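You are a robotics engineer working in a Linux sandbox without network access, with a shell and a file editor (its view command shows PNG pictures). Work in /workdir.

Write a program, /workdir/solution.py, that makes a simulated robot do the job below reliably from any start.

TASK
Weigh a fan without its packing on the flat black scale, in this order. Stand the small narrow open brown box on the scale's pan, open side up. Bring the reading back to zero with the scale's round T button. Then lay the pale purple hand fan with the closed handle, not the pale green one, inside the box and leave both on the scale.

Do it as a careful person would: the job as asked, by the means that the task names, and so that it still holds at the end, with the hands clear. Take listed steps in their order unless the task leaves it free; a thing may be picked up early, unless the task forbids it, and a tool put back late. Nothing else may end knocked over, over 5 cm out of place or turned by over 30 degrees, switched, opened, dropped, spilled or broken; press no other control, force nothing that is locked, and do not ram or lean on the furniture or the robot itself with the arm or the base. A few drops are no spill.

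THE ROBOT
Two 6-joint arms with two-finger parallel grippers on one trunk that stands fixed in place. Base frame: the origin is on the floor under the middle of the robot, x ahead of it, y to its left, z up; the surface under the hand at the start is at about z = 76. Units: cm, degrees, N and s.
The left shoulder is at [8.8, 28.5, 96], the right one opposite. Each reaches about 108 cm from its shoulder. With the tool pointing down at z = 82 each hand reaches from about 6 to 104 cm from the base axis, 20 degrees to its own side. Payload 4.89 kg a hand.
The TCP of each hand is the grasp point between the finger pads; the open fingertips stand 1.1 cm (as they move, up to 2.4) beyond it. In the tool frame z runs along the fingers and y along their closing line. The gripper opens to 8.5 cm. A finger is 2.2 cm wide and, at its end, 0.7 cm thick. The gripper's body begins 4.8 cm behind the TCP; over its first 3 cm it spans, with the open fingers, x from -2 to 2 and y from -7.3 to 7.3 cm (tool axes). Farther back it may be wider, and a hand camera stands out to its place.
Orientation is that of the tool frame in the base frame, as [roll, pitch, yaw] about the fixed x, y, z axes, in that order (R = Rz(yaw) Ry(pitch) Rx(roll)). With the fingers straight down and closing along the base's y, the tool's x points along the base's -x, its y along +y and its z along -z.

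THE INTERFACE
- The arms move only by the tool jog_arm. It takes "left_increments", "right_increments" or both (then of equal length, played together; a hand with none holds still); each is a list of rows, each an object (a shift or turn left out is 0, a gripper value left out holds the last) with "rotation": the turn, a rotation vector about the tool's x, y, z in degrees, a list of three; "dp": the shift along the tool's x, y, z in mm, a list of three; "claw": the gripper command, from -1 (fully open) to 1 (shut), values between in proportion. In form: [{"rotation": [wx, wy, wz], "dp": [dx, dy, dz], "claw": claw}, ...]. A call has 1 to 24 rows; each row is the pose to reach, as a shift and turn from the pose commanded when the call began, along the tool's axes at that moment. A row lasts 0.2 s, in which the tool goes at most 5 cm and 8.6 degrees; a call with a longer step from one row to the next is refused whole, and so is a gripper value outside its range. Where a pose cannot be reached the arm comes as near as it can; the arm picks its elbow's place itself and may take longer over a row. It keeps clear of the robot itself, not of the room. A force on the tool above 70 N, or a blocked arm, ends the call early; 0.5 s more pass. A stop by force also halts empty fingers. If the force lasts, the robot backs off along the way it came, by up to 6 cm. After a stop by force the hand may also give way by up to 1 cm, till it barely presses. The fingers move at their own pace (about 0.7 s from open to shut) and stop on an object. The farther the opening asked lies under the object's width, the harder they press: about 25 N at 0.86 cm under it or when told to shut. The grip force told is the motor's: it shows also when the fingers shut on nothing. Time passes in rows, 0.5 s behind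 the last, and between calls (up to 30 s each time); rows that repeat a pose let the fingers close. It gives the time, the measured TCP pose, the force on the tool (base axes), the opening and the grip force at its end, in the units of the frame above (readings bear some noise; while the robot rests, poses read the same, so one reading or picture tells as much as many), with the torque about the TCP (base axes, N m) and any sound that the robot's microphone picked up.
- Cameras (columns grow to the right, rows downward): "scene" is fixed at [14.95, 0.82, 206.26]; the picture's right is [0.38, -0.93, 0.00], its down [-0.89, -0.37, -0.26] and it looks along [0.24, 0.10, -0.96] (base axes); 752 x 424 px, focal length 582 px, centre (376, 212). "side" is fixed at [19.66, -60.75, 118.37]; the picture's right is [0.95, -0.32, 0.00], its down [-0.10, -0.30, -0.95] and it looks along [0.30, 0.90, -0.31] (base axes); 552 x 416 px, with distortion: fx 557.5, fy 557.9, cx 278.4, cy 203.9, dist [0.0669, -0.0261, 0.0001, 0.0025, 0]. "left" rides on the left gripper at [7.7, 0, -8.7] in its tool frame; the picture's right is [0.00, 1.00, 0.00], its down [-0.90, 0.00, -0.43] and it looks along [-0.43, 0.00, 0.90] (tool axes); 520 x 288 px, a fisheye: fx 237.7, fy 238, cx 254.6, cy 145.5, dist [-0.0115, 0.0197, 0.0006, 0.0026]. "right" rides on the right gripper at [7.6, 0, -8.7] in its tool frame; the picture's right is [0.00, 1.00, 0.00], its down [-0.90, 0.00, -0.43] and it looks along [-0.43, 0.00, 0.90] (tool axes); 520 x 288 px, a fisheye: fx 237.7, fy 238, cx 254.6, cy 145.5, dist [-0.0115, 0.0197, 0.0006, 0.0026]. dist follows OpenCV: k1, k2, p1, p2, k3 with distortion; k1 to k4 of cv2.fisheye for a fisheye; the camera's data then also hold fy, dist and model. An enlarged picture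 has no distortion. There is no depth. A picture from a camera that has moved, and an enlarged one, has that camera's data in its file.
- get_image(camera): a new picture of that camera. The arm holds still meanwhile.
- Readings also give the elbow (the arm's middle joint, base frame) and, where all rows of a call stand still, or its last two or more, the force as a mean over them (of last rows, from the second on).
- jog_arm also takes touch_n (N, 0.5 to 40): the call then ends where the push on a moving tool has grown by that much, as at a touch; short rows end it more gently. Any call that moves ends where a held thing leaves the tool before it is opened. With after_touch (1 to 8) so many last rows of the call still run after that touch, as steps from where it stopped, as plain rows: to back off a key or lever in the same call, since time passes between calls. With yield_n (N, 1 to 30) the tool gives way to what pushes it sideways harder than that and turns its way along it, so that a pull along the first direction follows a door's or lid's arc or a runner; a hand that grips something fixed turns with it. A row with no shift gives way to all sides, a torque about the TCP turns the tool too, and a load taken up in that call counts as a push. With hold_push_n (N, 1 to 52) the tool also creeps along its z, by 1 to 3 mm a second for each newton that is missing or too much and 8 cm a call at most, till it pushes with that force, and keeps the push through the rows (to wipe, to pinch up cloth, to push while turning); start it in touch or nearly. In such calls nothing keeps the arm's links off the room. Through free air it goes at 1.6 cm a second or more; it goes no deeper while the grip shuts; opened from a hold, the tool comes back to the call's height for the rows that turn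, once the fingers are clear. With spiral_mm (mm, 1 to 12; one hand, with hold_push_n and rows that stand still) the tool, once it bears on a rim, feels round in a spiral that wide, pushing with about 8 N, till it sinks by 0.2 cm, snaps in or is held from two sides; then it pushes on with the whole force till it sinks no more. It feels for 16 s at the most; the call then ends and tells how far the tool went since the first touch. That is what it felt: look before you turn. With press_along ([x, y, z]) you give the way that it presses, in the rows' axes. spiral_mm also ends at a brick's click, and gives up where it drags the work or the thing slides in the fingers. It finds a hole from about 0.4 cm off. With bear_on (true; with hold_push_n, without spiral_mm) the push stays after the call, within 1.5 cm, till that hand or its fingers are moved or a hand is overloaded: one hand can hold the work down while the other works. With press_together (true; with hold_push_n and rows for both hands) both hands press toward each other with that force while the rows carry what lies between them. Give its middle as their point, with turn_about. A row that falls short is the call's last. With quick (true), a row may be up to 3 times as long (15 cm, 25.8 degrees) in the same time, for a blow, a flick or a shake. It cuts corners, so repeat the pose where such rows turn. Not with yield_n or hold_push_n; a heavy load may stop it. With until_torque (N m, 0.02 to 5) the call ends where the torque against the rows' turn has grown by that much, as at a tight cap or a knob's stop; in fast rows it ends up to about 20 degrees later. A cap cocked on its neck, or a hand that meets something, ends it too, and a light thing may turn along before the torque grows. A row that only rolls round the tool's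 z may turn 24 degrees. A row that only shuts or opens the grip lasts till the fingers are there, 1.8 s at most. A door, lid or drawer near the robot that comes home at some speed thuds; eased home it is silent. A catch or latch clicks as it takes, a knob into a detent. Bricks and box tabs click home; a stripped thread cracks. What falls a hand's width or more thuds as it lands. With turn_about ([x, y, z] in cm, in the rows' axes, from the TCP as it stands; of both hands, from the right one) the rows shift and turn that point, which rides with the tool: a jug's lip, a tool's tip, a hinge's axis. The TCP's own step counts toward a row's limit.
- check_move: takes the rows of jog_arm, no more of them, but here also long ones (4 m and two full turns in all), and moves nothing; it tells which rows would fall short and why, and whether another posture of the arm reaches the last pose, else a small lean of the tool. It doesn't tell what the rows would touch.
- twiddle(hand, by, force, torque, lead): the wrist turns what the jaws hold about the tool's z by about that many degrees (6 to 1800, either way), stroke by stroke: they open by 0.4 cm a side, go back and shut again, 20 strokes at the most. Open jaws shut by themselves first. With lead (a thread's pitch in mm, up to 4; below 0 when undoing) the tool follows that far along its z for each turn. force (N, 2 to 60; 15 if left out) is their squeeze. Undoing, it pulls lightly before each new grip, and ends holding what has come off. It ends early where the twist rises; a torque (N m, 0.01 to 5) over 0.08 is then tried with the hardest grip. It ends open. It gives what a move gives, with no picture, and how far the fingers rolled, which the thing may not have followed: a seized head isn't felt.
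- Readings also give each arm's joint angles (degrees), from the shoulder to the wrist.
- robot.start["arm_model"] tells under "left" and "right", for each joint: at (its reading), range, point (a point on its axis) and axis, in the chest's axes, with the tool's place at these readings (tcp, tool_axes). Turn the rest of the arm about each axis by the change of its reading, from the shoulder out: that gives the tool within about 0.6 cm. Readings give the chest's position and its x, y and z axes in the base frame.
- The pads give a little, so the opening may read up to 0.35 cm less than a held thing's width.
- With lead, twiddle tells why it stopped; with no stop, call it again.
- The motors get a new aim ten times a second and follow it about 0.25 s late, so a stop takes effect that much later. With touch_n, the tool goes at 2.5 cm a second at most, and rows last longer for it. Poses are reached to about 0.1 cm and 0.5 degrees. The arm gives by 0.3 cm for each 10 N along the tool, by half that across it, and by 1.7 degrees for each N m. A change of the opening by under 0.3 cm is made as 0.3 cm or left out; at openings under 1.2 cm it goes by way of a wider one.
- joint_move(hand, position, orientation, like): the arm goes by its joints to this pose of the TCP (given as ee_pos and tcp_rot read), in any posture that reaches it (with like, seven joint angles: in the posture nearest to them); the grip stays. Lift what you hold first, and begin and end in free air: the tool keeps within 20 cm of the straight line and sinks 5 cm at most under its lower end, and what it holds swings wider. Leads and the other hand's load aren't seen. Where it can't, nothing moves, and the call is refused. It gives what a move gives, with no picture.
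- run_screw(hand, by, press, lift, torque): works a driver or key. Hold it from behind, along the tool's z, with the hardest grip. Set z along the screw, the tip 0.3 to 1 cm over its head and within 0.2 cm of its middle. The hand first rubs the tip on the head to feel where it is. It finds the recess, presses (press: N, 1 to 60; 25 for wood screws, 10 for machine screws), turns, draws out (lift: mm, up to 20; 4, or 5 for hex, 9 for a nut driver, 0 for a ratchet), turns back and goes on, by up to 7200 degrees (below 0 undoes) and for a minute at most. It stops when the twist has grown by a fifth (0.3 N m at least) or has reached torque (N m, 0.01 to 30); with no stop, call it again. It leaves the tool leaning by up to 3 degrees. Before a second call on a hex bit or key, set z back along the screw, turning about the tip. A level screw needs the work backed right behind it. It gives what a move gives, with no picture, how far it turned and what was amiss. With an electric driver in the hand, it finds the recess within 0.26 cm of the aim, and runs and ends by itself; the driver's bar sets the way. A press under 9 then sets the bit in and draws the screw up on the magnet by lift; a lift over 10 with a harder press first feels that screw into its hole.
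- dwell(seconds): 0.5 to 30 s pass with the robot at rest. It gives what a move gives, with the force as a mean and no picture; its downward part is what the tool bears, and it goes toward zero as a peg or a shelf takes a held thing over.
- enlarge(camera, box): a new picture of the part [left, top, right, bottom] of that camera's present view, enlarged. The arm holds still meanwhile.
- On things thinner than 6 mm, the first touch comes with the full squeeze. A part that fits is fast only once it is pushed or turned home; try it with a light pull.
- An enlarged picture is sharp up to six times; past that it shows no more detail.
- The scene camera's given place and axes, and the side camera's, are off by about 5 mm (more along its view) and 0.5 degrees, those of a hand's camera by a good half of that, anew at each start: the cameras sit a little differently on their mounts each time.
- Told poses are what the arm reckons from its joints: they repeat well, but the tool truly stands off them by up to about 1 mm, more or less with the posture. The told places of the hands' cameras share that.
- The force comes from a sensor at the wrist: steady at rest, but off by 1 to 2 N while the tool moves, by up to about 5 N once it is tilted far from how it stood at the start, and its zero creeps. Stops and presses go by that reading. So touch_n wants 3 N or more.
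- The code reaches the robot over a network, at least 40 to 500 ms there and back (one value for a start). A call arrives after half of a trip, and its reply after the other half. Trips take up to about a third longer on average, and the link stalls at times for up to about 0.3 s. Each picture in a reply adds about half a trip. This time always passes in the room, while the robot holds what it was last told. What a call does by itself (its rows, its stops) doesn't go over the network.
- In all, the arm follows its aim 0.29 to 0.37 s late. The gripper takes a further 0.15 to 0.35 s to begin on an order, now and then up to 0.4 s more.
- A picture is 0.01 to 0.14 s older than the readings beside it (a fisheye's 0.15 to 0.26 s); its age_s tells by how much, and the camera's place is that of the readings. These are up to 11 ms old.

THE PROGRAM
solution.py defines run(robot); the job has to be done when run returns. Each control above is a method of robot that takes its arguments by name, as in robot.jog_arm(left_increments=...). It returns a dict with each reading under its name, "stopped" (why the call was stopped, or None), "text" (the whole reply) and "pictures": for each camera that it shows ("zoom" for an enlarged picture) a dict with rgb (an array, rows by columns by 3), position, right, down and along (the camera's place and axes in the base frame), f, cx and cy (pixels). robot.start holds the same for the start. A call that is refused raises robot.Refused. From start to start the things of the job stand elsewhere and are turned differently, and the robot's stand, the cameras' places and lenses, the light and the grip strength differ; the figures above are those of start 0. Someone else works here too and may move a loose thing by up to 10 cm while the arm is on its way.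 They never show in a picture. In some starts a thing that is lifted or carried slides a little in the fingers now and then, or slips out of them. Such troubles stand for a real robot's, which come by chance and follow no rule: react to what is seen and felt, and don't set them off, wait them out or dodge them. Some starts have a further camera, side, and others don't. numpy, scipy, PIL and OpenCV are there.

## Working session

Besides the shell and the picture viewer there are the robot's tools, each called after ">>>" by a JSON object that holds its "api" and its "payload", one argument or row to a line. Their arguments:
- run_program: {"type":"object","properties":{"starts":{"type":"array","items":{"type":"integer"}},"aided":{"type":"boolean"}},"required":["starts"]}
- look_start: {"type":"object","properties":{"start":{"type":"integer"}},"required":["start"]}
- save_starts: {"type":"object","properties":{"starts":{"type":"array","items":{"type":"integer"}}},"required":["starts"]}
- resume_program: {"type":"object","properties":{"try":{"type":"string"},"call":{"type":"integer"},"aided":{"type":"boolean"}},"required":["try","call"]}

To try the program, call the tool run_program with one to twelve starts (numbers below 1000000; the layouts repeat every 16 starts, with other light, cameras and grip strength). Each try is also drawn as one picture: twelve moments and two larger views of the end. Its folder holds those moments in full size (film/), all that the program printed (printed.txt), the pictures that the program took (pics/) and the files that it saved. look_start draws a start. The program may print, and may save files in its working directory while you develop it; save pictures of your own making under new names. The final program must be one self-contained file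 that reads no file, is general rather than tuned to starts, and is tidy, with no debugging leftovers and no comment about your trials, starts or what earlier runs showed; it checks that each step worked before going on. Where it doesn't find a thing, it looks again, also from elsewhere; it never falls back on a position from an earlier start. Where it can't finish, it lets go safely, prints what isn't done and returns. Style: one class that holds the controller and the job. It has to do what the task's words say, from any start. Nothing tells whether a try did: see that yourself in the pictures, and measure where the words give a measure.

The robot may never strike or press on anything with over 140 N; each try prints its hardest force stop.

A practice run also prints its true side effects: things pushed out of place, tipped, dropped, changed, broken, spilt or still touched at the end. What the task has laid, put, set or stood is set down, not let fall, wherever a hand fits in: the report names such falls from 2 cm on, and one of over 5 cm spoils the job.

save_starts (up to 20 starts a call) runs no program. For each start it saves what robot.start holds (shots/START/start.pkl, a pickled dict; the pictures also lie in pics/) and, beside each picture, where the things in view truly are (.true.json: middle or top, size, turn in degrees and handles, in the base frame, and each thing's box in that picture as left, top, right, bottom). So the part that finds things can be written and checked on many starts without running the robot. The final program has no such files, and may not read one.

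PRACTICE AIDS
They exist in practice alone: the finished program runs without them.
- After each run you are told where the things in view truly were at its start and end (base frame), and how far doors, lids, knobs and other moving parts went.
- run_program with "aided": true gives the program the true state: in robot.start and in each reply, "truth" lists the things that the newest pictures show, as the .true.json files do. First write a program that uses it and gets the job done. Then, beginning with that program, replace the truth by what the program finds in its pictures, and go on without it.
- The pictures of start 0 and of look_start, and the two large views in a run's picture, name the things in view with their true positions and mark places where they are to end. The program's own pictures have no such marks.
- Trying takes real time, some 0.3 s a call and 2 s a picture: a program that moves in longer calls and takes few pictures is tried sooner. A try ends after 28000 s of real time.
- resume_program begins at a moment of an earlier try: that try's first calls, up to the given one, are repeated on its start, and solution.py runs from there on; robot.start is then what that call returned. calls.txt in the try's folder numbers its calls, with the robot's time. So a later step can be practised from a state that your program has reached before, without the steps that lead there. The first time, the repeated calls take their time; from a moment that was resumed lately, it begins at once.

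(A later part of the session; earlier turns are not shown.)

View /workdir/view/sc0.png

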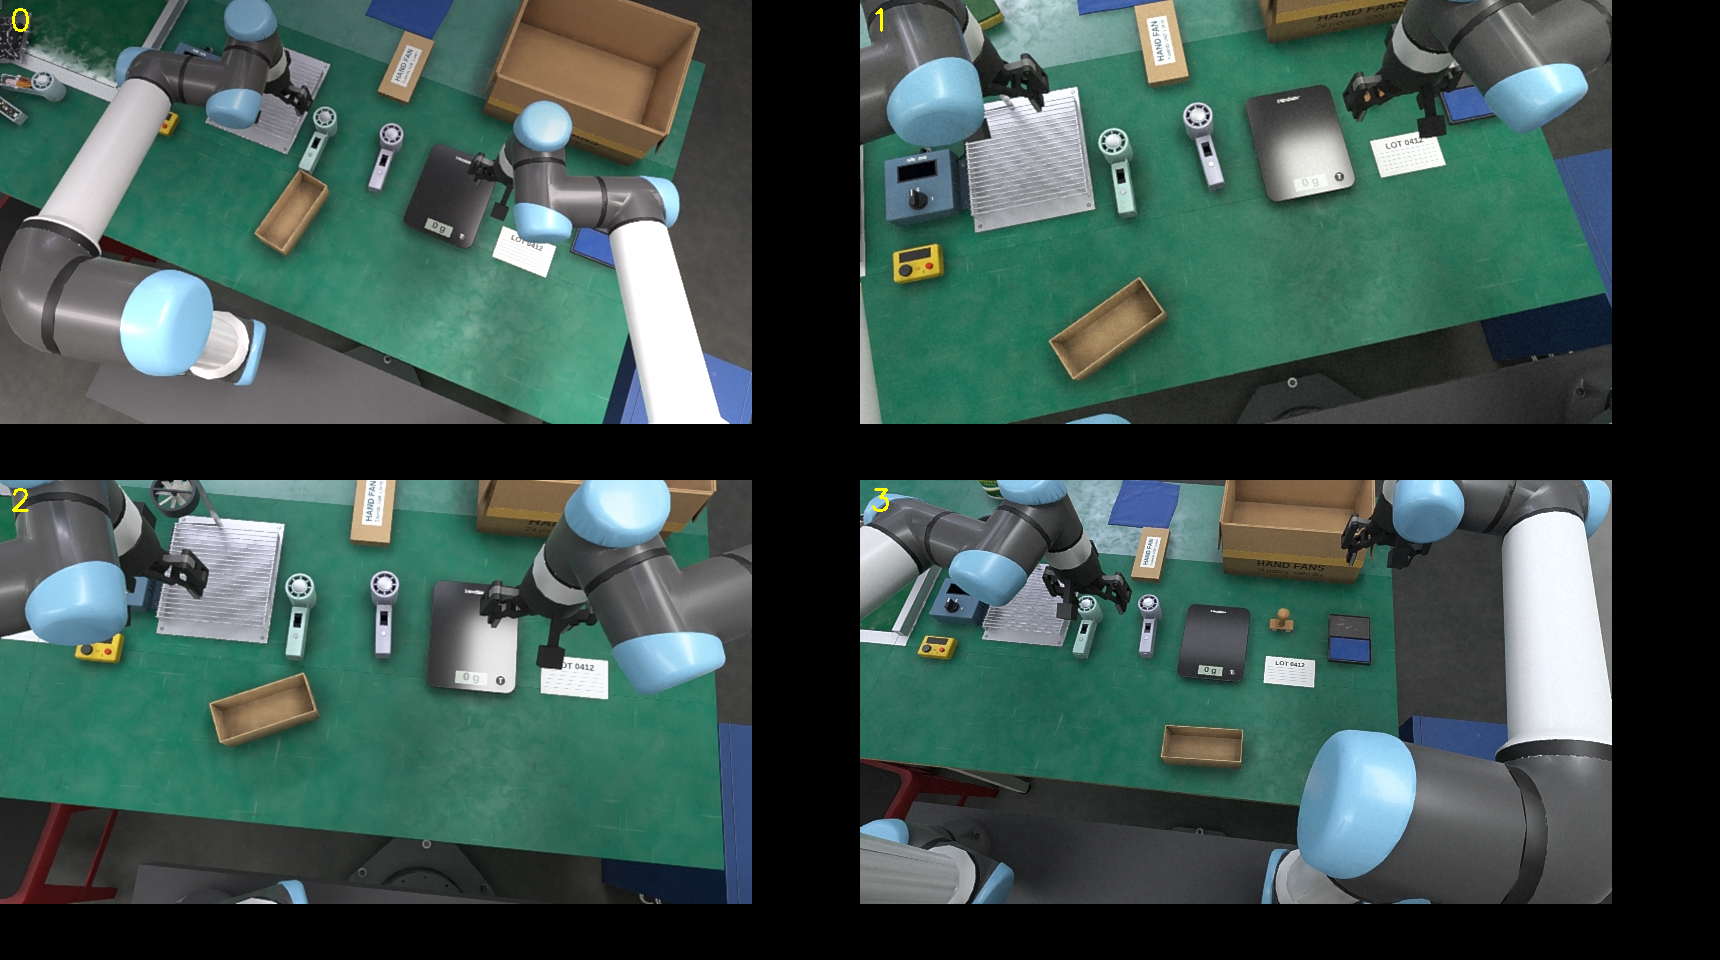

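View /workdir/view/sc1.png

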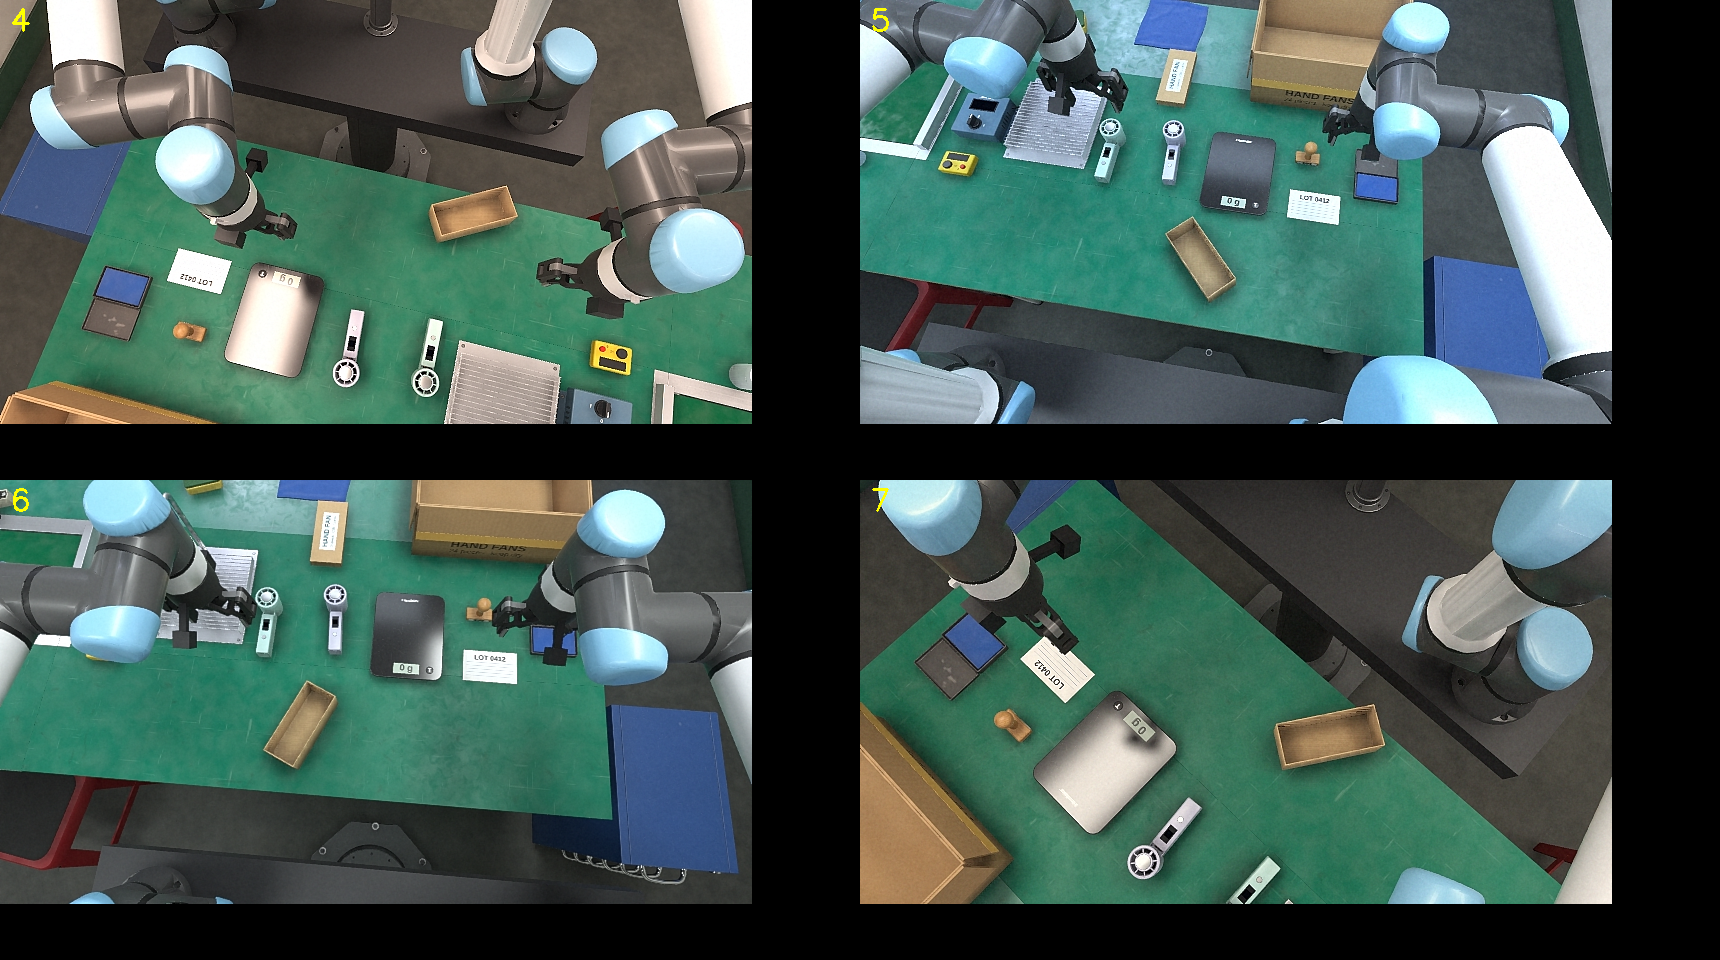

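View /workdir/view/sc2.png

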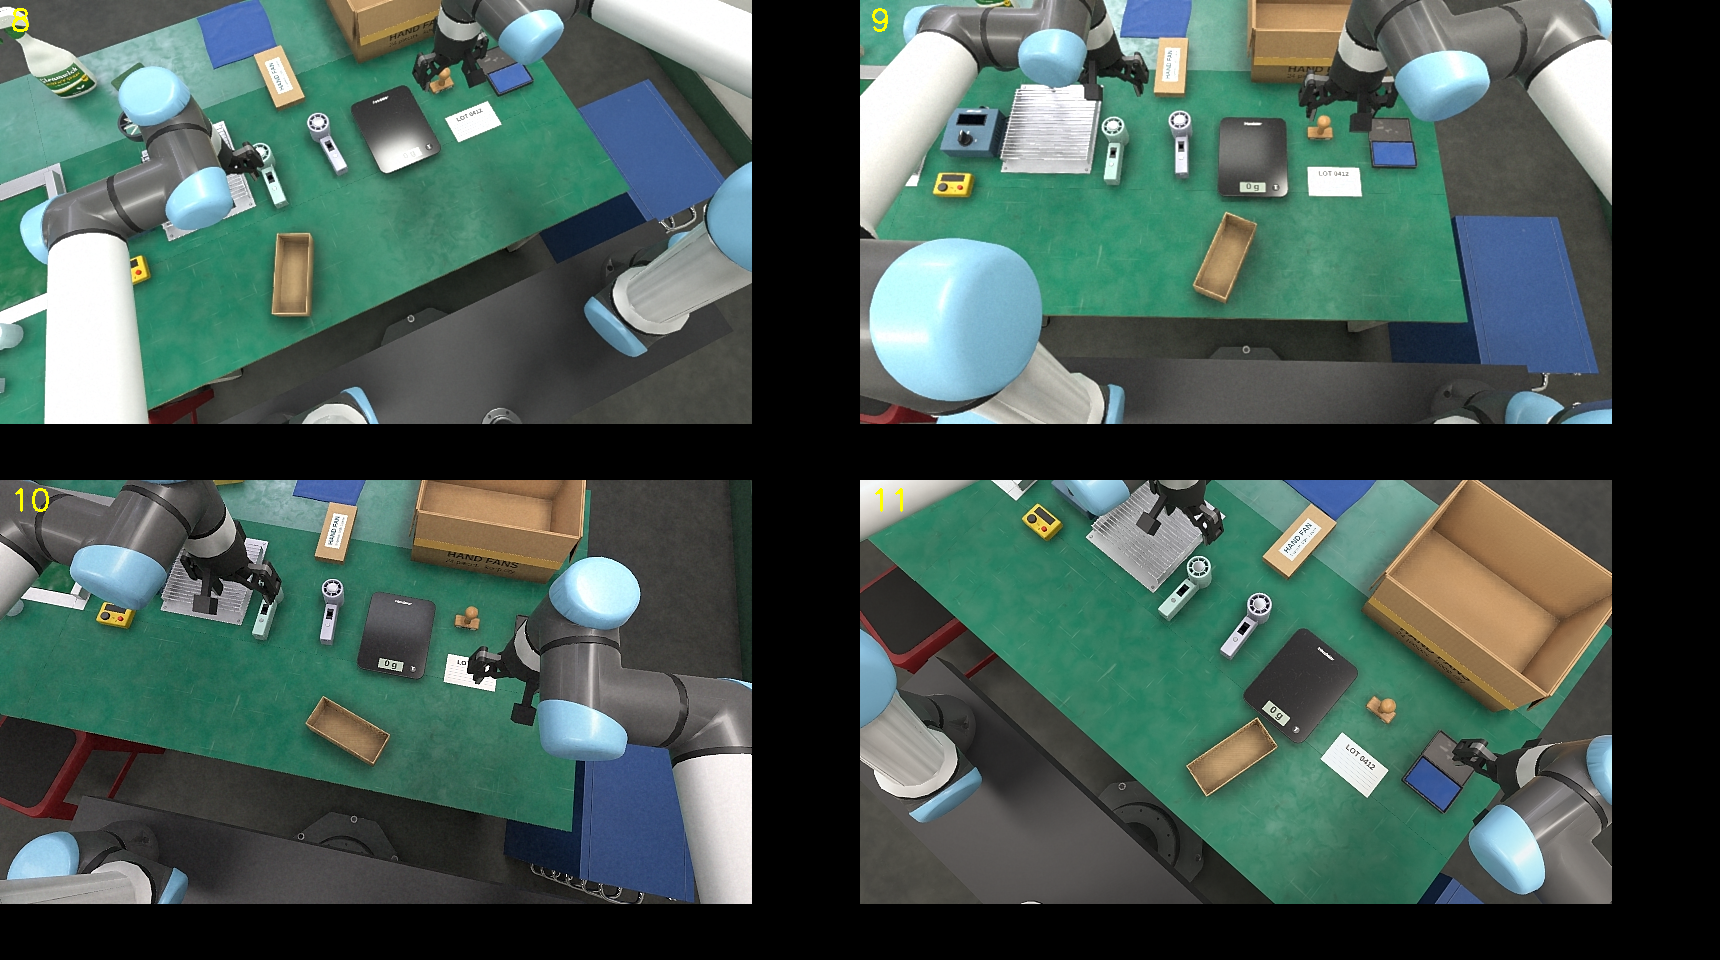

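View /workdir/view/sc3.png

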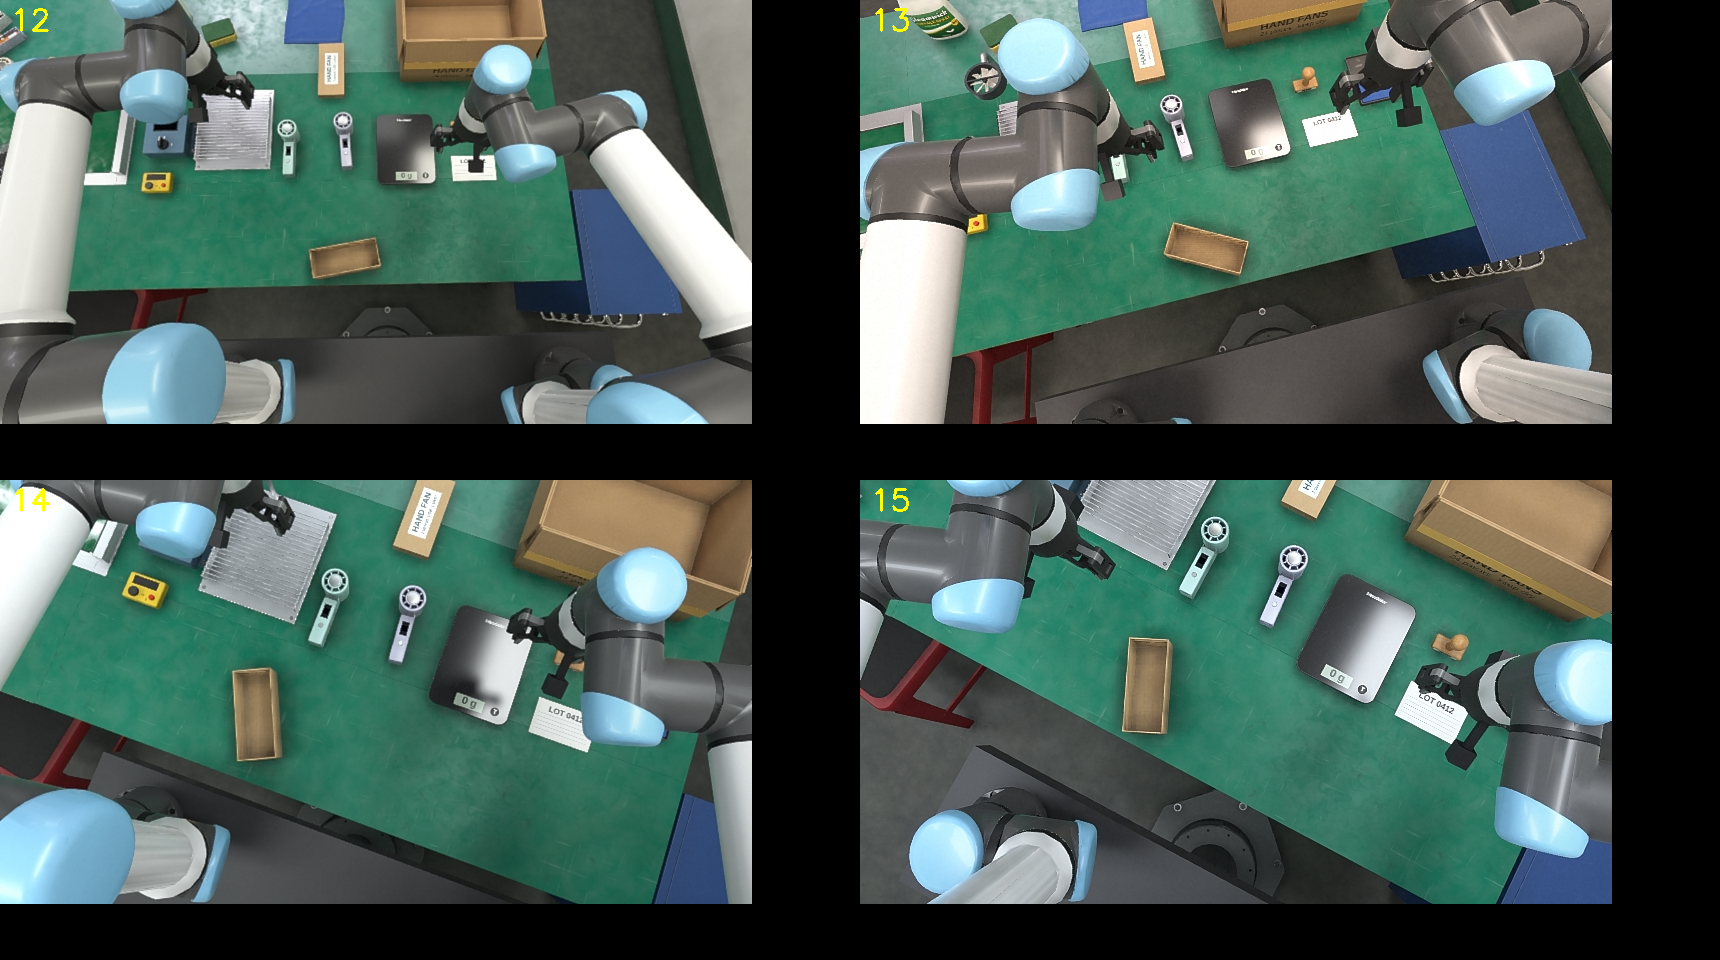

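```bash
cd /workdir && python3 -c "
import pickle,cv2,numpy as np
ims=[]
for s in [0,3,4,5,7,13]:
    st=pickle.load(open(f'shots/{s}/start.pkl','rb'))
    ims.append(np.vstack([st['pictures'][c]['rgb'][:,:,::-1] for c in ['left','right']]))
cv2.imwrite('view/h.png',np.vstack([np.hstack(ims[:3]),np.hstack(ims[3:])]))
"
```

```text
(no output)
```

View /workdir/view/h.png

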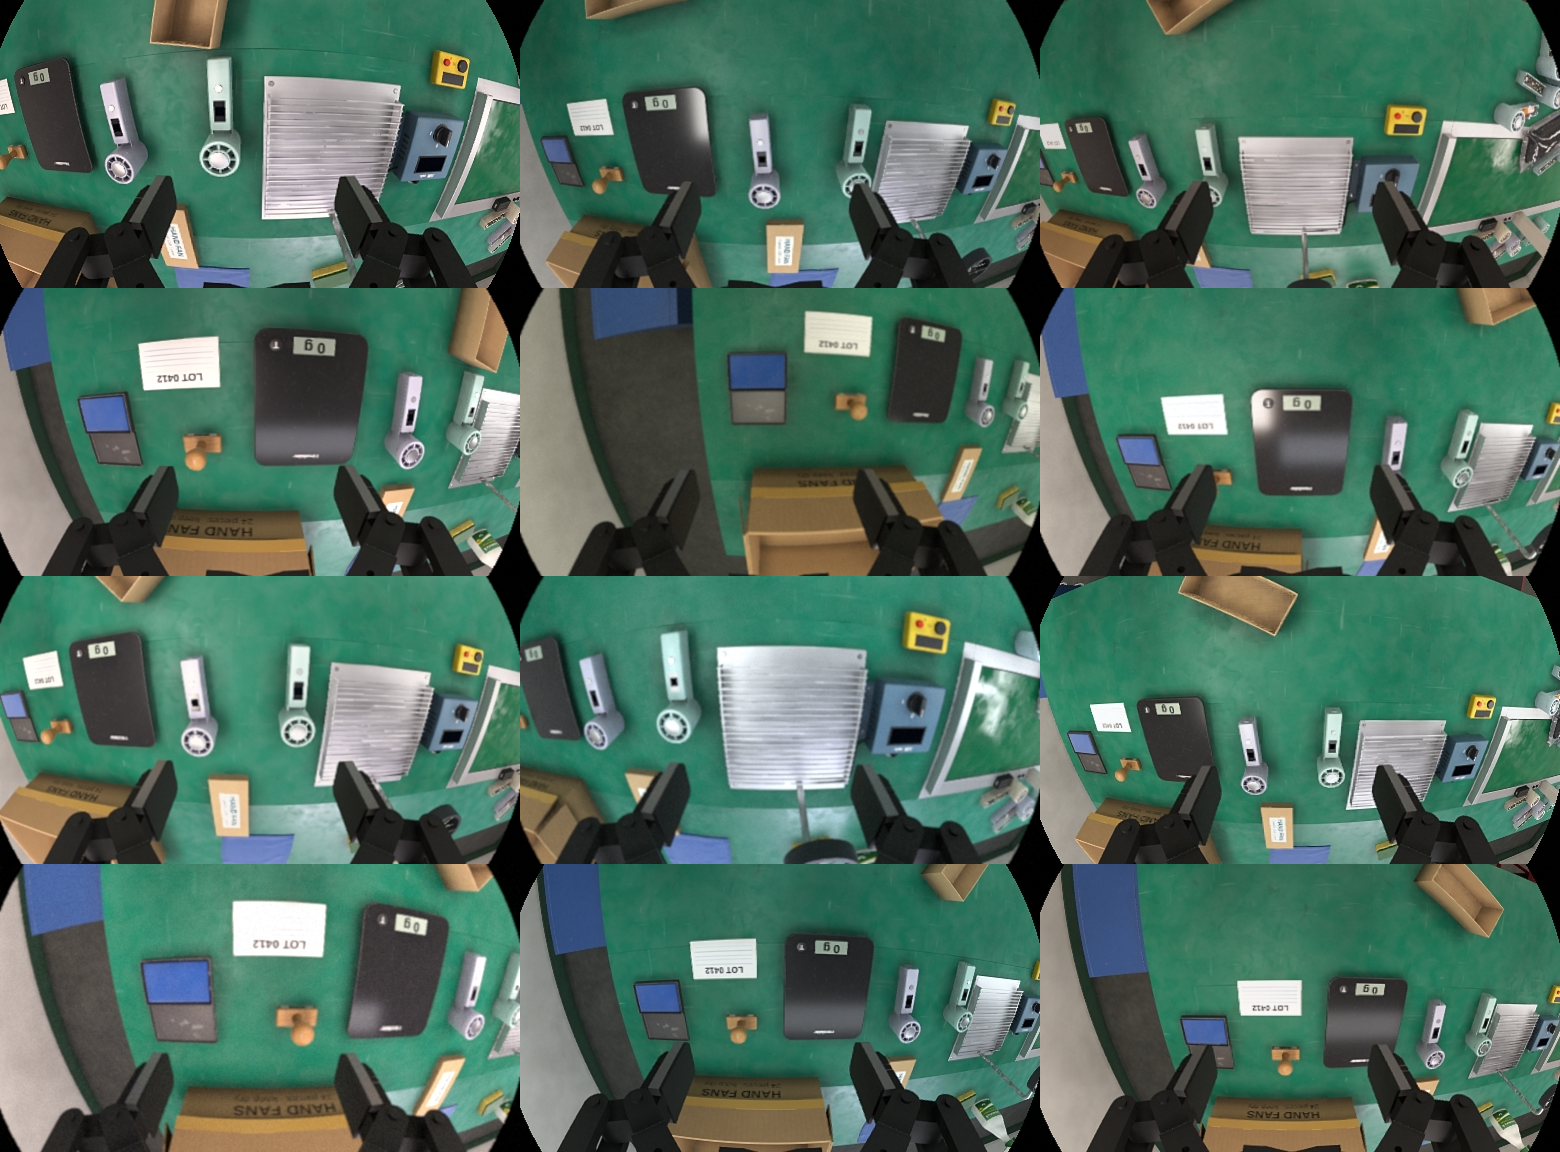

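```bash
cd /workdir && cat > base_dev.py <<'E'
import numpy as np, cv2, pickle
from scipy.spatial.transform import Rotation as Rot

def down(yaw, pitch=0.0):
    return (Rot.from_euler('z', yaw, degrees=True) * Rot.from_euler('y', 180+pitch, degrees=True)).as_matrix()

class Dev:
    def __init__(s, robot):
        s.r = robot; s.last = robot.start; s.n = 0
    def pose(s, h):
        return np.array(s.last[h+'_ee_pos'], float), Rot.from_euler('xyz', s.last[h+'_tcp_rot'], degrees=True).as_matrix()
    def show(s, h, tag=''):
        l = s.last
        print(tag, 't', l['t'], l[h+'_ee_pos'], l[h+'_tcp_rot'], 'F', l[h+'_contact_force'], 'T', l[h+'_ft_torque'], 'gap', l[h+'_finger_gap'], l[h+'_finger_force'], l['stopped'], list(l.get('pictures', {})))
    def move(s, h, p=None, R=None, gap=None, step=4.0, hold=1, **kw):
        p0, R0 = s.pose(h)
        p = p0 if p is None else np.array(p, float); R = R0 if R is None else R
        while True:
            p0, R0 = s.pose(h)
            d = R0.T @ (p-p0); w = Rot.from_matrix(R0.T @ R).as_rotvec(degrees=True)
            n = int(max(1, np.ceil(np.linalg.norm(d)/step), np.ceil(np.linalg.norm(w)/8)))
            m = min(n, 24-hold)
            rows = [{'dp': list(d*10*(i+1)/n), 'rotation': list(w*(i+1)/n)} for i in range(m)]
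            rows += [dict(rows[-1]) for _ in range(hold)]
            if gap is not None:
                for r in rows: r['claw'] = float(np.clip(1-2*gap/8.5, -1, 1))
            s.last = s.r.jog_arm(**{h+'_increments': rows}, **kw)
            s.show(h)
            if m == n or s.last['stopped']: return s.last
    def grip(s, h, gap):
        s.last = s.r.jog_arm(**{h+'_increments': [{'claw': float(np.clip(1-2*gap/8.5, -1, 1))}]*3})
        s.show(h, 'grip')
    def pic(s, cam, name, box=None):
        r = s.r.get_image(camera=cam) if box is None else s.r.enlarge(camera=cam, box=[int(b) for b in box])
        p = r['pictures'][cam if box is None else 'zoom']
        cv2.imwrite(f'{name}.png', p['rgb'][:, :, ::-1])
        pickle.dump((r, s.last), open(f'{name}.pkl', 'wb'))
        print(name, {k: (v if k != 'rgb' else v.shape) for k, v in p.items()}, list(r))
        return p
E
cat base_dev.py > solution.py; cat >> solution.py <<'E'
def run(robot):
    d = Dev(robot)
    d.move('right', [55,-30,105])
    print(d.last['text'])
    d.move('left', [63,17.6,92], down(0))
    d.pic('left','fan_a')
    d.pic('left','fan_az',[155,20,355,220])
    d.pic('left','fan_az2',[0,0,520,288])
    d.pic('side','fan_side',[300,210,420,300])
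    d.move('left', [65,17.6,90], down(90))
    d.pic('left','fan_b')
    d.pic('left','fan_bz',[120,40,400,220])
    d.move('left', [55,10,100], down(72))
    for g in (8.5,5.4,3.0,0):
        d.grip('left',g)
        d.pic('side',f'side_{g}')
        d.pic('side',f'sidez_{g}',[285,45,425,185])
    d.move('left', [54,-3,92], down(0), gap=8.5)
    d.pic('left','scale_a')
    d.pic('left','scale_az',[155,60,355,220])
    d.move('left', [41,31.7,98], down(-10), gap=8.5)
    d.pic('left','box_a')
    d.pic('left','box_az',[135,10,375,250])
E
```

```text
(no output)
```

>>> {"api": "run_program", "payload": {
  "starts": [0],
  "aided": true
}}

```text
start 0: the program ran to its end; ended at 28 s after 28 calls; force stops 0; side effects: none; picture: runs/002_start0/film.png
truly, at the start (base frame, cm): fan box middle [40.5, 31.7, 79.5], turned 80.0 degrees; bench scale pan top [60.8, 0.0, 77.8], turned -90.0 degrees; bench scale tare button middle [50.4, -5.5, 77.9], slid to -0.0 (shut 0.0, open 0.2); finished fan middle [61.0, 17.6, 79.2], turned -176.0 degrees; fan box top [40.5, 31.7, 76.1], turned 80.0 degrees; vane wheel middle [71.0, 53.0, 98.5], turned to 0.0 degrees (shut 0.0, open 360.0); green fan power button middle [55.1, 34.0, 79.4], slid to -0.0 (shut 0.0, open 0.1); handle cover middle [56.1, 34.0, 79.0], turned 180.0 degrees; finished fan middle [59.0, 34.0, 79.2], turned 180.0 degrees; bench scale middle [59.0, 0.0, 76.9], turned -90.0 degrees; rubber stamp middle [66.0, -17.0, 79.9], turned -90.0 degrees; lot card middle [53.0, -20.0, 76.1], turned -90.0 degrees; purple fan power button middle [57.1, 17.4, 79.4], slid to -0.0 (shut 0.0, open 0.1); handle cover middle [58.1, 17.4, 79.0], turned -176.0 degrees; air tester switch middle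 [60.6, 70.0, 81.1], turned to 0.0 degrees (shut 0.0, open 90.0); ink pad middle [64.0, -35.0, 76.8], turned -90.0 degrees
truly, at the end (base frame, cm): fan box middle [40.5, 31.7, 79.5], turned 80.0 degrees; bench scale pan top [60.8, 0.0, 77.8], turned -90.0 degrees; bench scale tare button middle [50.4, -5.5, 77.9], slid to -0.0 (shut 0.0, open 0.2); finished fan middle [61.0, 17.6, 79.2], turned -176.0 degrees; fan box top [40.5, 31.7, 76.1], turned 80.0 degrees; green fan power button middle [55.1, 34.0, 79.4], slid to -0.0 (shut 0.0, open 0.1); handle cover middle [56.1, 34.0, 79.0], turned 180.0 degrees; finished fan middle [59.0, 34.0, 79.2], turned 180.0 degrees; purple fan power button middle [57.1, 17.4, 79.4], slid to -0.0 (shut 0.0, open 0.1); handle cover middle [58.1, 17.4, 79.0], turned -176.0 degrees; ink pad middle [64.0, -35.0, 76.8], turned -90.0 degrees; lot card middle [53.0, -20.0, 76.1], turned -90.0 degrees; rubber stamp middle [66.0, -17.0, 79.9], turned -90.0 degrees; vane wheel middle [71.0, 53.0, 98.5], turned to 0.0 degrees (shut 0.0, open 360.0); bench scale middle [59.0, 0.0, 76.9], turned -90.0 degrees; zero key middle [48.8, 69.5, 78.5], slid to -0.0 (shut 0.0, open 0.2)
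truly, parts that move: bench scale tare button slides from 0 (shut) to 2 (open) mm: -0 at the start, -0 to -0 on the way, -0 at the end; vane wheel turns from 0 (shut) to 360 (open) degrees: 0 at the start, 0 to 0 on the way, 0 at the end; green fan power button slides from 0 (shut) to 1 (open) mm: -0 at the start, -0 to -0 on the way, -0 at the end; purple fan power button slides from 0 (shut) to 1 (open) mm: -0 at the start, -0 to -0 on the way, -0 at the end; air tester switch turns from 0 (shut) to 90 (open) degrees: 0 at the start, 0 to 0 on the way, 0 at the end; zero key slides from 0 (shut) to 2 (open) mm: -0 at the start, -0 to -0 on the way, -0 at the end; fan impeller turns from 0 (shut) to 360 (open) degrees: -0 at the start, -0 to -0 on the way, -0 at the end
: array([ 19.66, -60.75, 118.37]), 'right': array([ 0.948 , -0.3182,  0.    ]), 'down': array([-0.1001, -0.2984, -0.9492]), 'along': array([ 0.302 ,  0.8999, -0.3147]), 'f': 557.5, 'cx': 278.4, 'cy': 203.9, 'fy': 557.9, 'dist': array([ 0.0669, -0.0261,  0.0001,  0.0025,  0.    ]), 'model': 'radial', 'age_s': 0.058, 'rgb': (416, 552, 3)} ['stopped', 'text', 'taken', 'truth', 'pictures']
sidez_0 {'position': array([ 19.66, -60.75, 118.37]), 'right': array([ 0.948 , -0.3182,  0.    ]), 'down': array([-0.1001, -0.2984, -0.9492]), 'along': array([ 0.302 ,  0.8999, -0.3147]), 'f': 1670.9, 'cx': 47.8, 'cy': 473.3, 'age_s': 0.065, 'rgb': (417, 552, 3)} ['stopped', 'text', '3.00 times; it has an f, cx and cy of its own', 'truth', 'pictures']
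 t 23.6 [54.07, -3.06, 92.06] [-179.8, -0.1, -179.7] F [0.2, 0.2, 0.4] T [-0.03, 0.03, -0.01] gap 8.52 0.0 None []
scale_a {'position': array([ 46.41,  -3.05, 100.83]), 'right': array([-0.0053,  1.    , -0.0023]), 'down': array([0.9036, 0.0058, 0.4283]), 'along': array([ 4.283e-01,  2.000e-04, -9.036e-01]), 'f': 237.7, 'cx': 254.6, 'cy': 145.5, 'fy': 238.0, 'dist': array([-0.0115,  0.0197,  0.0006,  0.0026]), 'model': 'fisheye', 'age_s': 0.213, 'rgb': (288, 520, 3)} ['stopped', 'text', 'taken', 'truth', 'pictures']
scale_az {'position': array([ 46.41,  -3.05, 100.83]), 'right': array([-0.0056,  1.    , -0.0023]), 'down': array([0.9036, 0.006 , 0.4283]), 'along': array([ 4.283e-01,  3.000e-04, -9.037e-01]), 'f': 552.4, 'cx': 258.7, 'cy': 275.2, 'age_s': 0.216, 'rgb': (520, 520, 3)} ['stopped', 'text', '2.32 times; it has an f, cx and cy of its own', 'truth', 'pictures']
 t 27.1 [41.03, 31.7, 97.99] [-180.0, -0.1, 169.8] F [0.2, -0.5, 0.2] T [0.06, 0.02, -0.01] gap 8.52 0.0 None []
box_a {'position': array([ 33.53,  33.1 , 106.76]), 'right': array([1.760e-01, 9.844e-01, 6.000e-04]), 'down': array([ 0.8895, -0.1593,  0.4281]), 'along': array([ 0.4216, -0.0748, -0.9037]), 'f': 237.7, 'cx': 254.6, 'cy': 145.5, 'fy': 238.0, 'dist': array([-0.0115,  0.0197,  0.0006,  0.0026]), 'model': 'fisheye', 'age_s': 0.22, 'rgb': (288, 520, 3)} ['stopped', 'text', 'taken', 'truth', 'pictures']
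box_az {'position': array([ 33.54,  33.09, 106.76]), 'right': array([1.759e-01, 9.844e-01, 9.000e-04]), 'down': array([ 0.8897, -0.1594,  0.4277]), 'along': array([ 0.4213, -0.0744, -0.9039]), 'f': 411.8, 'cx': 258.9, 'cy': 299.5, 'age_s': 0.203, 'rgb': (520, 520, 3)} ['stopped', 'text', '1.73 times; it has an f, cx and cy of its own', 'truth', 'pictures']
```

```bash
cd /workdir/runs/002_start0 && ls . pics; cut -c1-420 printed.txt | head -60; python3 -c "
import cv2,numpy as np
def pad(n,w=560,h=520):
    im=cv2.imread(n+'.png'); c=np.zeros((h,w,3),np.uint8); c[:im.shape[0],:im.shape[1]]=im[:h,:w]; return c
cv2.imwrite('/workdir/view/a.png',np.vstack([np.hstack([pad(n) for n in r]) for r in (['fan_az','fan_bz','fan_side'],['scale_az','box_az','fan_az2'])]))
cv2.imwrite('/workdir/view/b.png',np.vstack([np.hstack([pad(n,560,420) for n in r]) for r in (['sidez_8.5','sidez_5.4'],['sidez_3.0','side_0'])]))
"
```

```text
.:
box_a.pkl
box_a.png
box_az.pkl
box_az.png
calls.txt
fan_a.pkl
fan_a.png
fan_az.pkl
fan_az.png
fan_az2.pkl
fan_az2.png
fan_b.pkl
fan_b.png
fan_bz.pkl
fan_bz.png
fan_side.pkl
fan_side.png
film
film.png
pics
printed.txt
scale_a.pkl
scale_a.png
scale_az.pkl
scale_az.png
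side_0.pkl
side_0.png
side_3.0.pkl
side_3.0.png
side_5.4.pkl
side_5.4.png
side_8.5.pkl
side_8.5.png
sidez_0.pkl
sidez_0.png
sidez_3.0.pkl
sidez_3.0.png
sidez_5.4.pkl
sidez_5.4.png
sidez_8.5.pkl
sidez_8.5.png
solution.py

pics:
000_left.json
000_left.png
000_right.json
000_right.png
000_scene.json
000_scene.png
000_side.json
000_side.png
003_left.json
003_left.png
004_zoom.json
004_zoom.png
005_zoom.json
005_zoom.png
006_zoom.json
006_zoom.png
009_left.json
009_left.png
010_zoom.json
010_zoom.png
014_side.json
014_side.png
015_zoom.json
015_zoom.png
017_side.json
017_side.png
018_zoom.json
018_zoom.png
021_side.json
021_side.png
022_zoom.json
022_zoom.png
024_side.json
024_side.png
025_zoom.json
025_zoom.png
028_left.json
028_left.png
029_zoom.json
029_zoom.png
031_left.json
031_left.png
032_zoom.json
032_zoom.png
 t 2.1 [55.01, -29.98, 105.03] [179.9, 0.0, -180.0] F [0.6, 0.8, 0.4] T [-0.14, 0.11, -0.01] gap 8.52 0.1 None []
t: 2.1
left_ee_pos: [56.08, 38.65, 100.86]
left_tcp_rot: [-180.0, 0.0, -180.0]
left_contact_force: [0.3, 0.3, -0.8]
left_ft_torque: [-0.05, 0.05, -0.01]
left_finger_gap: 8.52
left_finger_force: 0.0
left_joint angles: [-11.7, 2.1, 0.0, 107.9, 110.0, 90.0, -11.7]
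left_elbow: [7.7, 41.62, 138.5]
right_ee_pos: [55.01, -29.98, 105.03]
right_tcp_rot: [179.9, 0.0, -180.0]
right_contact_force: [0.6, 0.8, 0.4]
right_ft_torque: [-0.14, 0.11, -0.01]
right_finger_gap: 8.52
right_finger_force: 0.1
right_joint angles: [-1.7, 0.8, 0.0, 102.9, 103.7, 89.9, -1.6]
right_elbow: [6.58, -41.3, 138.51]
right joints allow a turn about the tool's z of: [170.0, -170.0]
chest position: [0.01, -0.0, 96.01]
chest axes: [[1.0, -0.0001, 0.0], [0.0001, 1.0, -0.0001], [0.0, 0.0001, 1.0]]
 t 4.3 [63.0, 17.62, 91.97] [-180.0, -0.1, -180.0] F [0.0, 0.2, 0.0] T [-0.04, -0.01, 0.0] gap 8.52 0.1 None []
fan_a {'position': array([ 55.35,  17.66, 100.72]), 'right': array([1.e-04, 1.e+00, 4.e-04]), 'down': array([ 9.033e-01, -3.000e-04,  4.292e-01]), 'along': array([ 4.292e-01,  3.000e-04, -9.033e-01]), 'f': 237.7, 'cx': 254.6, 'cy': 145.5, 'fy': 238.0, 'dist': array([-0.0115,  0.0197,  0.0006,  0.0026]), 'model': 'fisheye', 'age_s': 0.197, 'rgb': (288, 520, 3)} ['stopped', 'text', 'taken', 'truth', 'pictures']
fan_az {'position': array([ 55.34,  17.67, 100.71]), 'right': array([-2.e-04,  1.e+00,  1.e-04]), 'down': array([9.031e-01, 1.000e-04, 4.295e-01]), 'along': array([ 4.295e-01,  2.000e-04, -9.031e-01]), 'f': 520.6, 'cx': 258.6, 'cy': 332.7, 'age_s': 0.191, 'rgb': (520, 520, 3)} ['stopped', 'text', '2.19 times; it has an f, cx and cy of its own', 'truth', 'pictures']
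fan_az2 {'position': array([ 55.34,  17.67, 100.72]), 'right': array([-2.e-04,  1.e+00,  0.e+00]), 'down': array([9.031e-01, 1.000e-04, 4.296e-01]), 'along': array([ 4.296e-01,  1.000e-04, -9.031e-01]), 'f': 121.2, 'cx': 259.8, 'cy': 259.8, 'age_s': 0.194, 'rgb': (520, 520, 3)} ['stopped', 'text', '0.51 times; it has an f, cx and cy of its own', 'truth', 'pictures']
fan_side {'position': array([ 19.66, -60.75, 118.37]), 'right': array([ 0.948 , -0.3182,  0.    ]), 'down': array([-0.1001, -0.2984, -0.9492]), 'along': array([ 0.302 ,  0.8999, -0.3147]), 'f': 2581.0, 'cx': -99.7, 'cy': -27.3, 'age_s': 0.065, 'rgb': (417, 552, 3)} ['stopped', 'text', '4.63 times; it has an f, cx and cy of its own', 'truth', 'pictures']
 t 8.7 [65.02, 17.65, 90.04] [179.9, 0.1, -90.3] F [0.3, -0.1, -0.4] T [0.0, 0.04, 0.0] gap 8.52 0.1 None []
fan_b {'position': array([65.  , 10.03, 98.75]), 'right': array([-1.    ,  0.0048,  0.0017]), 'down': array([0.0051, 0.9018, 0.4322]), 'along': array([ 6.000e-04,  4.322e-01, -9.018e-01]), 'f': 237.7, 'cx': 254.6, 'cy': 145.5, 'fy': 238.0, 'dist': array([-0.0115,  0.0197,  0.0006,  0.0026]), 'model': 'fisheye', 'age_s': 0.21, 'rgb': (288, 520, 3)} ['stopped', 'text', 'taken', 'truth', 'pictures']
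fan_bz {'position': array([64.99, 10.03, 98.75]), 'right': array([-1.    ,  0.0052,  0.0016]), 'down': array([0.0054, 0.9018, 0.4323]), 'along': array([ 8.000e-04,  4.323e-01, -9.018e-01]), 'f': 358.0, 'cx': 246.9, 'cy': 291.7, 'age_s': 0.2, 'rgb': (520, 520, 3)} ['stopped', 'text', '1.51 times; it has an f, cx and cy of its own', 'truth', 'pictures']
 t 11.2 [54.95, 9.98, 99.95] [-179.6, 0.1, -107.9] F [-0.3, 0.4, -0.5] T [-0.05, -0.04, -0.01] gap 8.52 0.0 None []
grip t 12.6 [54.94, 9.97, 99.96] [-179.7, 0.1, -107.9] F [0.1, 0.5, -0.3] T [-0.05, 0.01, -0.01] gap 8.52 0.1 None []
side_8.5 {'position': array([ 19.66, -60.75, 118.37]), 'right': array([ 0.948 , -0.3182,  0.    ]), 'down': array([-0.1001, -0.2984, -0.9492]), 'along': array([ 0.302 ,  0.8999, -0.3147]), 'f': 557.5, 'cx': 278.4, 'cy': 203.9, 'fy': 557.9, 'dist': array([ 0.0669, -0.0261,  0.0001,  0.0025,  0.    ]), 'model': 'radial', 'age_s': 0.112, 'rgb': (416, 552, 3)} ['stopped', 'text', 'taken', 'truth', 'pictures']
sidez_8.5 {'position': array([ 19.66, -60.75, 118.37]), 'right': array([ 0.948 , -0.3182,  0.    ]), 'down': array([-0.1001, -0.2984, -0.9492]), 'along': array([ 0.302 ,  0.8999, -0.3147]), 'f': 1670.9, 'cx': 47.8, 'cy': 473.3, 'age_s': 0.095, 'rgb': (417, 552, 3)} ['stopped', 'text', '3.00 times; it has an f, cx and cy of its own', 'truth', 'pictures']
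grip t 15.1 [54.94, 9.97, 99.96] [-179.7, 0.1, -107.9] F [0.1, 0.3, -0.2] T [-0.04, 0.01, -0.01] gap 5.43 0.1 None []
side_5.4 {'position': array([ 19.66, -60.75, 118.37]), 'right': array([ 0.948 , -0.3182,  0.    ]), 'down': array([-0.1001, -0.2984, -0.9492]), 'along': array([ 0.302 ,  0.8999, -0.3147]), 'f': 557.5, 'cx': 278.4, 'cy': 203.9, 'fy': 557.9, 'dist': array([ 0.0669, -0.0261,  0.0001,  0.0025,  0.    ]), 'model': 'radial', 'age_s': 0.113, 'rgb': (416, 552, 3)} ['stopped', 'text', 'taken', 'truth', 'pictures']
sidez_5.4 {'position': array([ 19.66, -60.75, 118.37]), 'right': array([ 0.948 , -0.3182,  0.    ]), 'down': array([-0.1001, -0.2984, -0.9492]), 'along': array([ 0.302 ,  0.8999, -0.3147]), 'f': 1670.9, 'cx': 47.8, 'cy': 473.3, 'age_s': 0.096, 'rgb': (417, 552, 3)} ['stopped', 'text', '3.00 times; it has an f, cx and cy of its own', 'truth', 'pictures']
grip t 17.5 [54.94, 9.97, 99.96] [-179.7, 0.1, -107.9] F [0.1, 0.1, -0.2] T [-0.01, 0.01, 0.0] gap 3.04 0.1 None []
side_3.0 {'position': array([ 19.66, -60.75, 118.37]), 'right': array([ 0.948 , -0.3182,  0.    ]), 'down': array([-0.1001, -0.2984, -0.9492]), 'along': array([ 0.302 ,  0.8999, -0.3147]), 'f': 557.5, 'cx': 278.4, 'cy': 203.9, 'fy': 557.9, 'dist': array([ 0.0669, -0.0261,  0.0001,  0.0025,  0.    ]), 'model': 'radial', 'age_s': 0.057, 'rgb': (416, 552, 3)} ['stopped', 'text', 'taken', 'truth', 'pictures']
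sidez_3.0 {'position': array([ 19.66, -60.75, 118.37]), 'right': array([ 0.948 , -0.3182,  0.    ]), 'down': array([-0.1001, -0.2984, -0.9492]), 'along': array([ 0.302 ,  0.8999, -0.3147]), 'f': 1670.9, 'cx': 47.8, 'cy': 473.3, 'age_s': 0.107, 'rgb': (417, 552, 3)} ['stopped', 'text', '3.00 times; it has an f, cx and cy of its own', 'truth', 'pictures']
grip t 20.0 [54.94, 9.97, 99.96] [-179.7, 0.1, -107.9] F [-0.1, 0.4, -0.2] T [-0.04, -0.02, -0.01] gap 0.0 19.2 None []
side_0 {'position': array([ 19.66, -60.75, 118.37]), 'right': array([ 0.948 , -0.3182,  0.    ]), 'down': array([-0.1001, -0.2984, -0.9492]), 'along': array([ 0.302 ,  0.8999, -0.3147]), 'f': 557.5, 'cx': 278.4, 'cy': 203.9, 'fy': 557.9, 'dist': array([ 0.0669, -0.0261,  0.0001,  0.0025,  0.    ]), 'model': 'radial', 'age_s': 0.058, 'rgb': (416, 552, 3)} ['stopped', 'text', 'taken', 'truth', 'pictures']
sidez_0 {'position': array([ 19.66, -60.75, 118.37]), 'right': array([ 0.948 , -0.3182,  0.    ]), 'down': array([-0.1001, -0.2984, -0.9492]), 'along': array([ 0.302 ,  0.8999, -0.3147]), 'f': 1670.9, 'cx': 47.8, 'cy': 473.3, 'age_s': 0.065, 'rgb': (417, 552, 3)} ['stopped', 'text', '3.00 times; it has an f, cx and cy of its own', 'truth', 'pictures']
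 t 23.6 [54.07, -3.06, 92.06] [-179.8, -0.1, -179.7] F [0.2, 0.2, 0.4] T [-0.03, 0.03, -0.01] gap 8.52 0.0 None []
scale_a {'position': array([ 46.41,  -3.05, 100.83]), 'right': array([-0.0053,  1.    , -0.0023]), 'down': array([0.9036, 0.0058, 0.4283]), 'along': array([ 4.283e-01,  2.000e-04, -9.036e-01]), 'f': 237.7, 'cx': 254.6, 'cy': 145.5, 'fy': 238.0, 'dist': array([-0.0115,  0.0197,  0.0006,  0.0026]), 'model': 'fisheye', 'age_s': 0.213, 'rgb': (288, 520, 3)} ['stopped', 'text', 'taken', 'truth', 'pictures']
scale_az {'position': array([ 46.41,  -3.05, 100.83]), 'right': array([-0.0056,  1.    , -0.0023]), 'down': array([0.9036, 0.006 , 0.4283]), 'along': array([ 4.283e-01,  3.000e-04, -9.037e-01]), 'f': 552.4, 'cx': 258.7, 'cy': 275.2, 'age_s': 0.216, 'rgb': (520, 520, 3)} ['stopped', 'text', '2.32 times; it has an f, cx and cy of its own', 'truth', 'pictures']
 t 27.1 [41.03, 31.7, 97.99] [-180.0, -0.1, 169.8] F [0.2, -0.5, 0.2] T [0.06, 0.02, -0.01] gap 8.52 0.0 None []
box_a {'position': array([ 33.53,  33.1 , 106.76]), 'right': array([1.760e-01, 9.844e-01, 6.000e-04]), 'down': array([ 0.8895, -0.1593,  0.4281]), 'along': array([ 0.4216, -0.0748, -0.9037]), 'f': 237.7, 'cx': 254.6, 'cy': 145.5, 'fy': 238.0, 'dist': array([-0.0115,  0.0197,  0.0006,  0.0026]), 'model': 'fisheye', 'age_s': 0.22, 'rgb': (288, 520, 3)} ['stopped', 'text', 'taken', 'truth', 'pictures']
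box_az {'position': array([ 33.54,  33.09, 106.76]), 'right': array([1.759e-01, 9.844e-01, 9.000e-04]), 'down': array([ 0.8897, -0.1594,  0.4277]), 'along': array([ 0.4213, -0.0744, -0.9039]), 'f': 411.8, 'cx': 258.9, 'cy': 299.5, 'age_s': 0.203, 'rgb': (520, 520, 3)} ['stopped', 'text', '1.73 times; it has an f, cx and cy of its own', 'truth', 'pictures']
```

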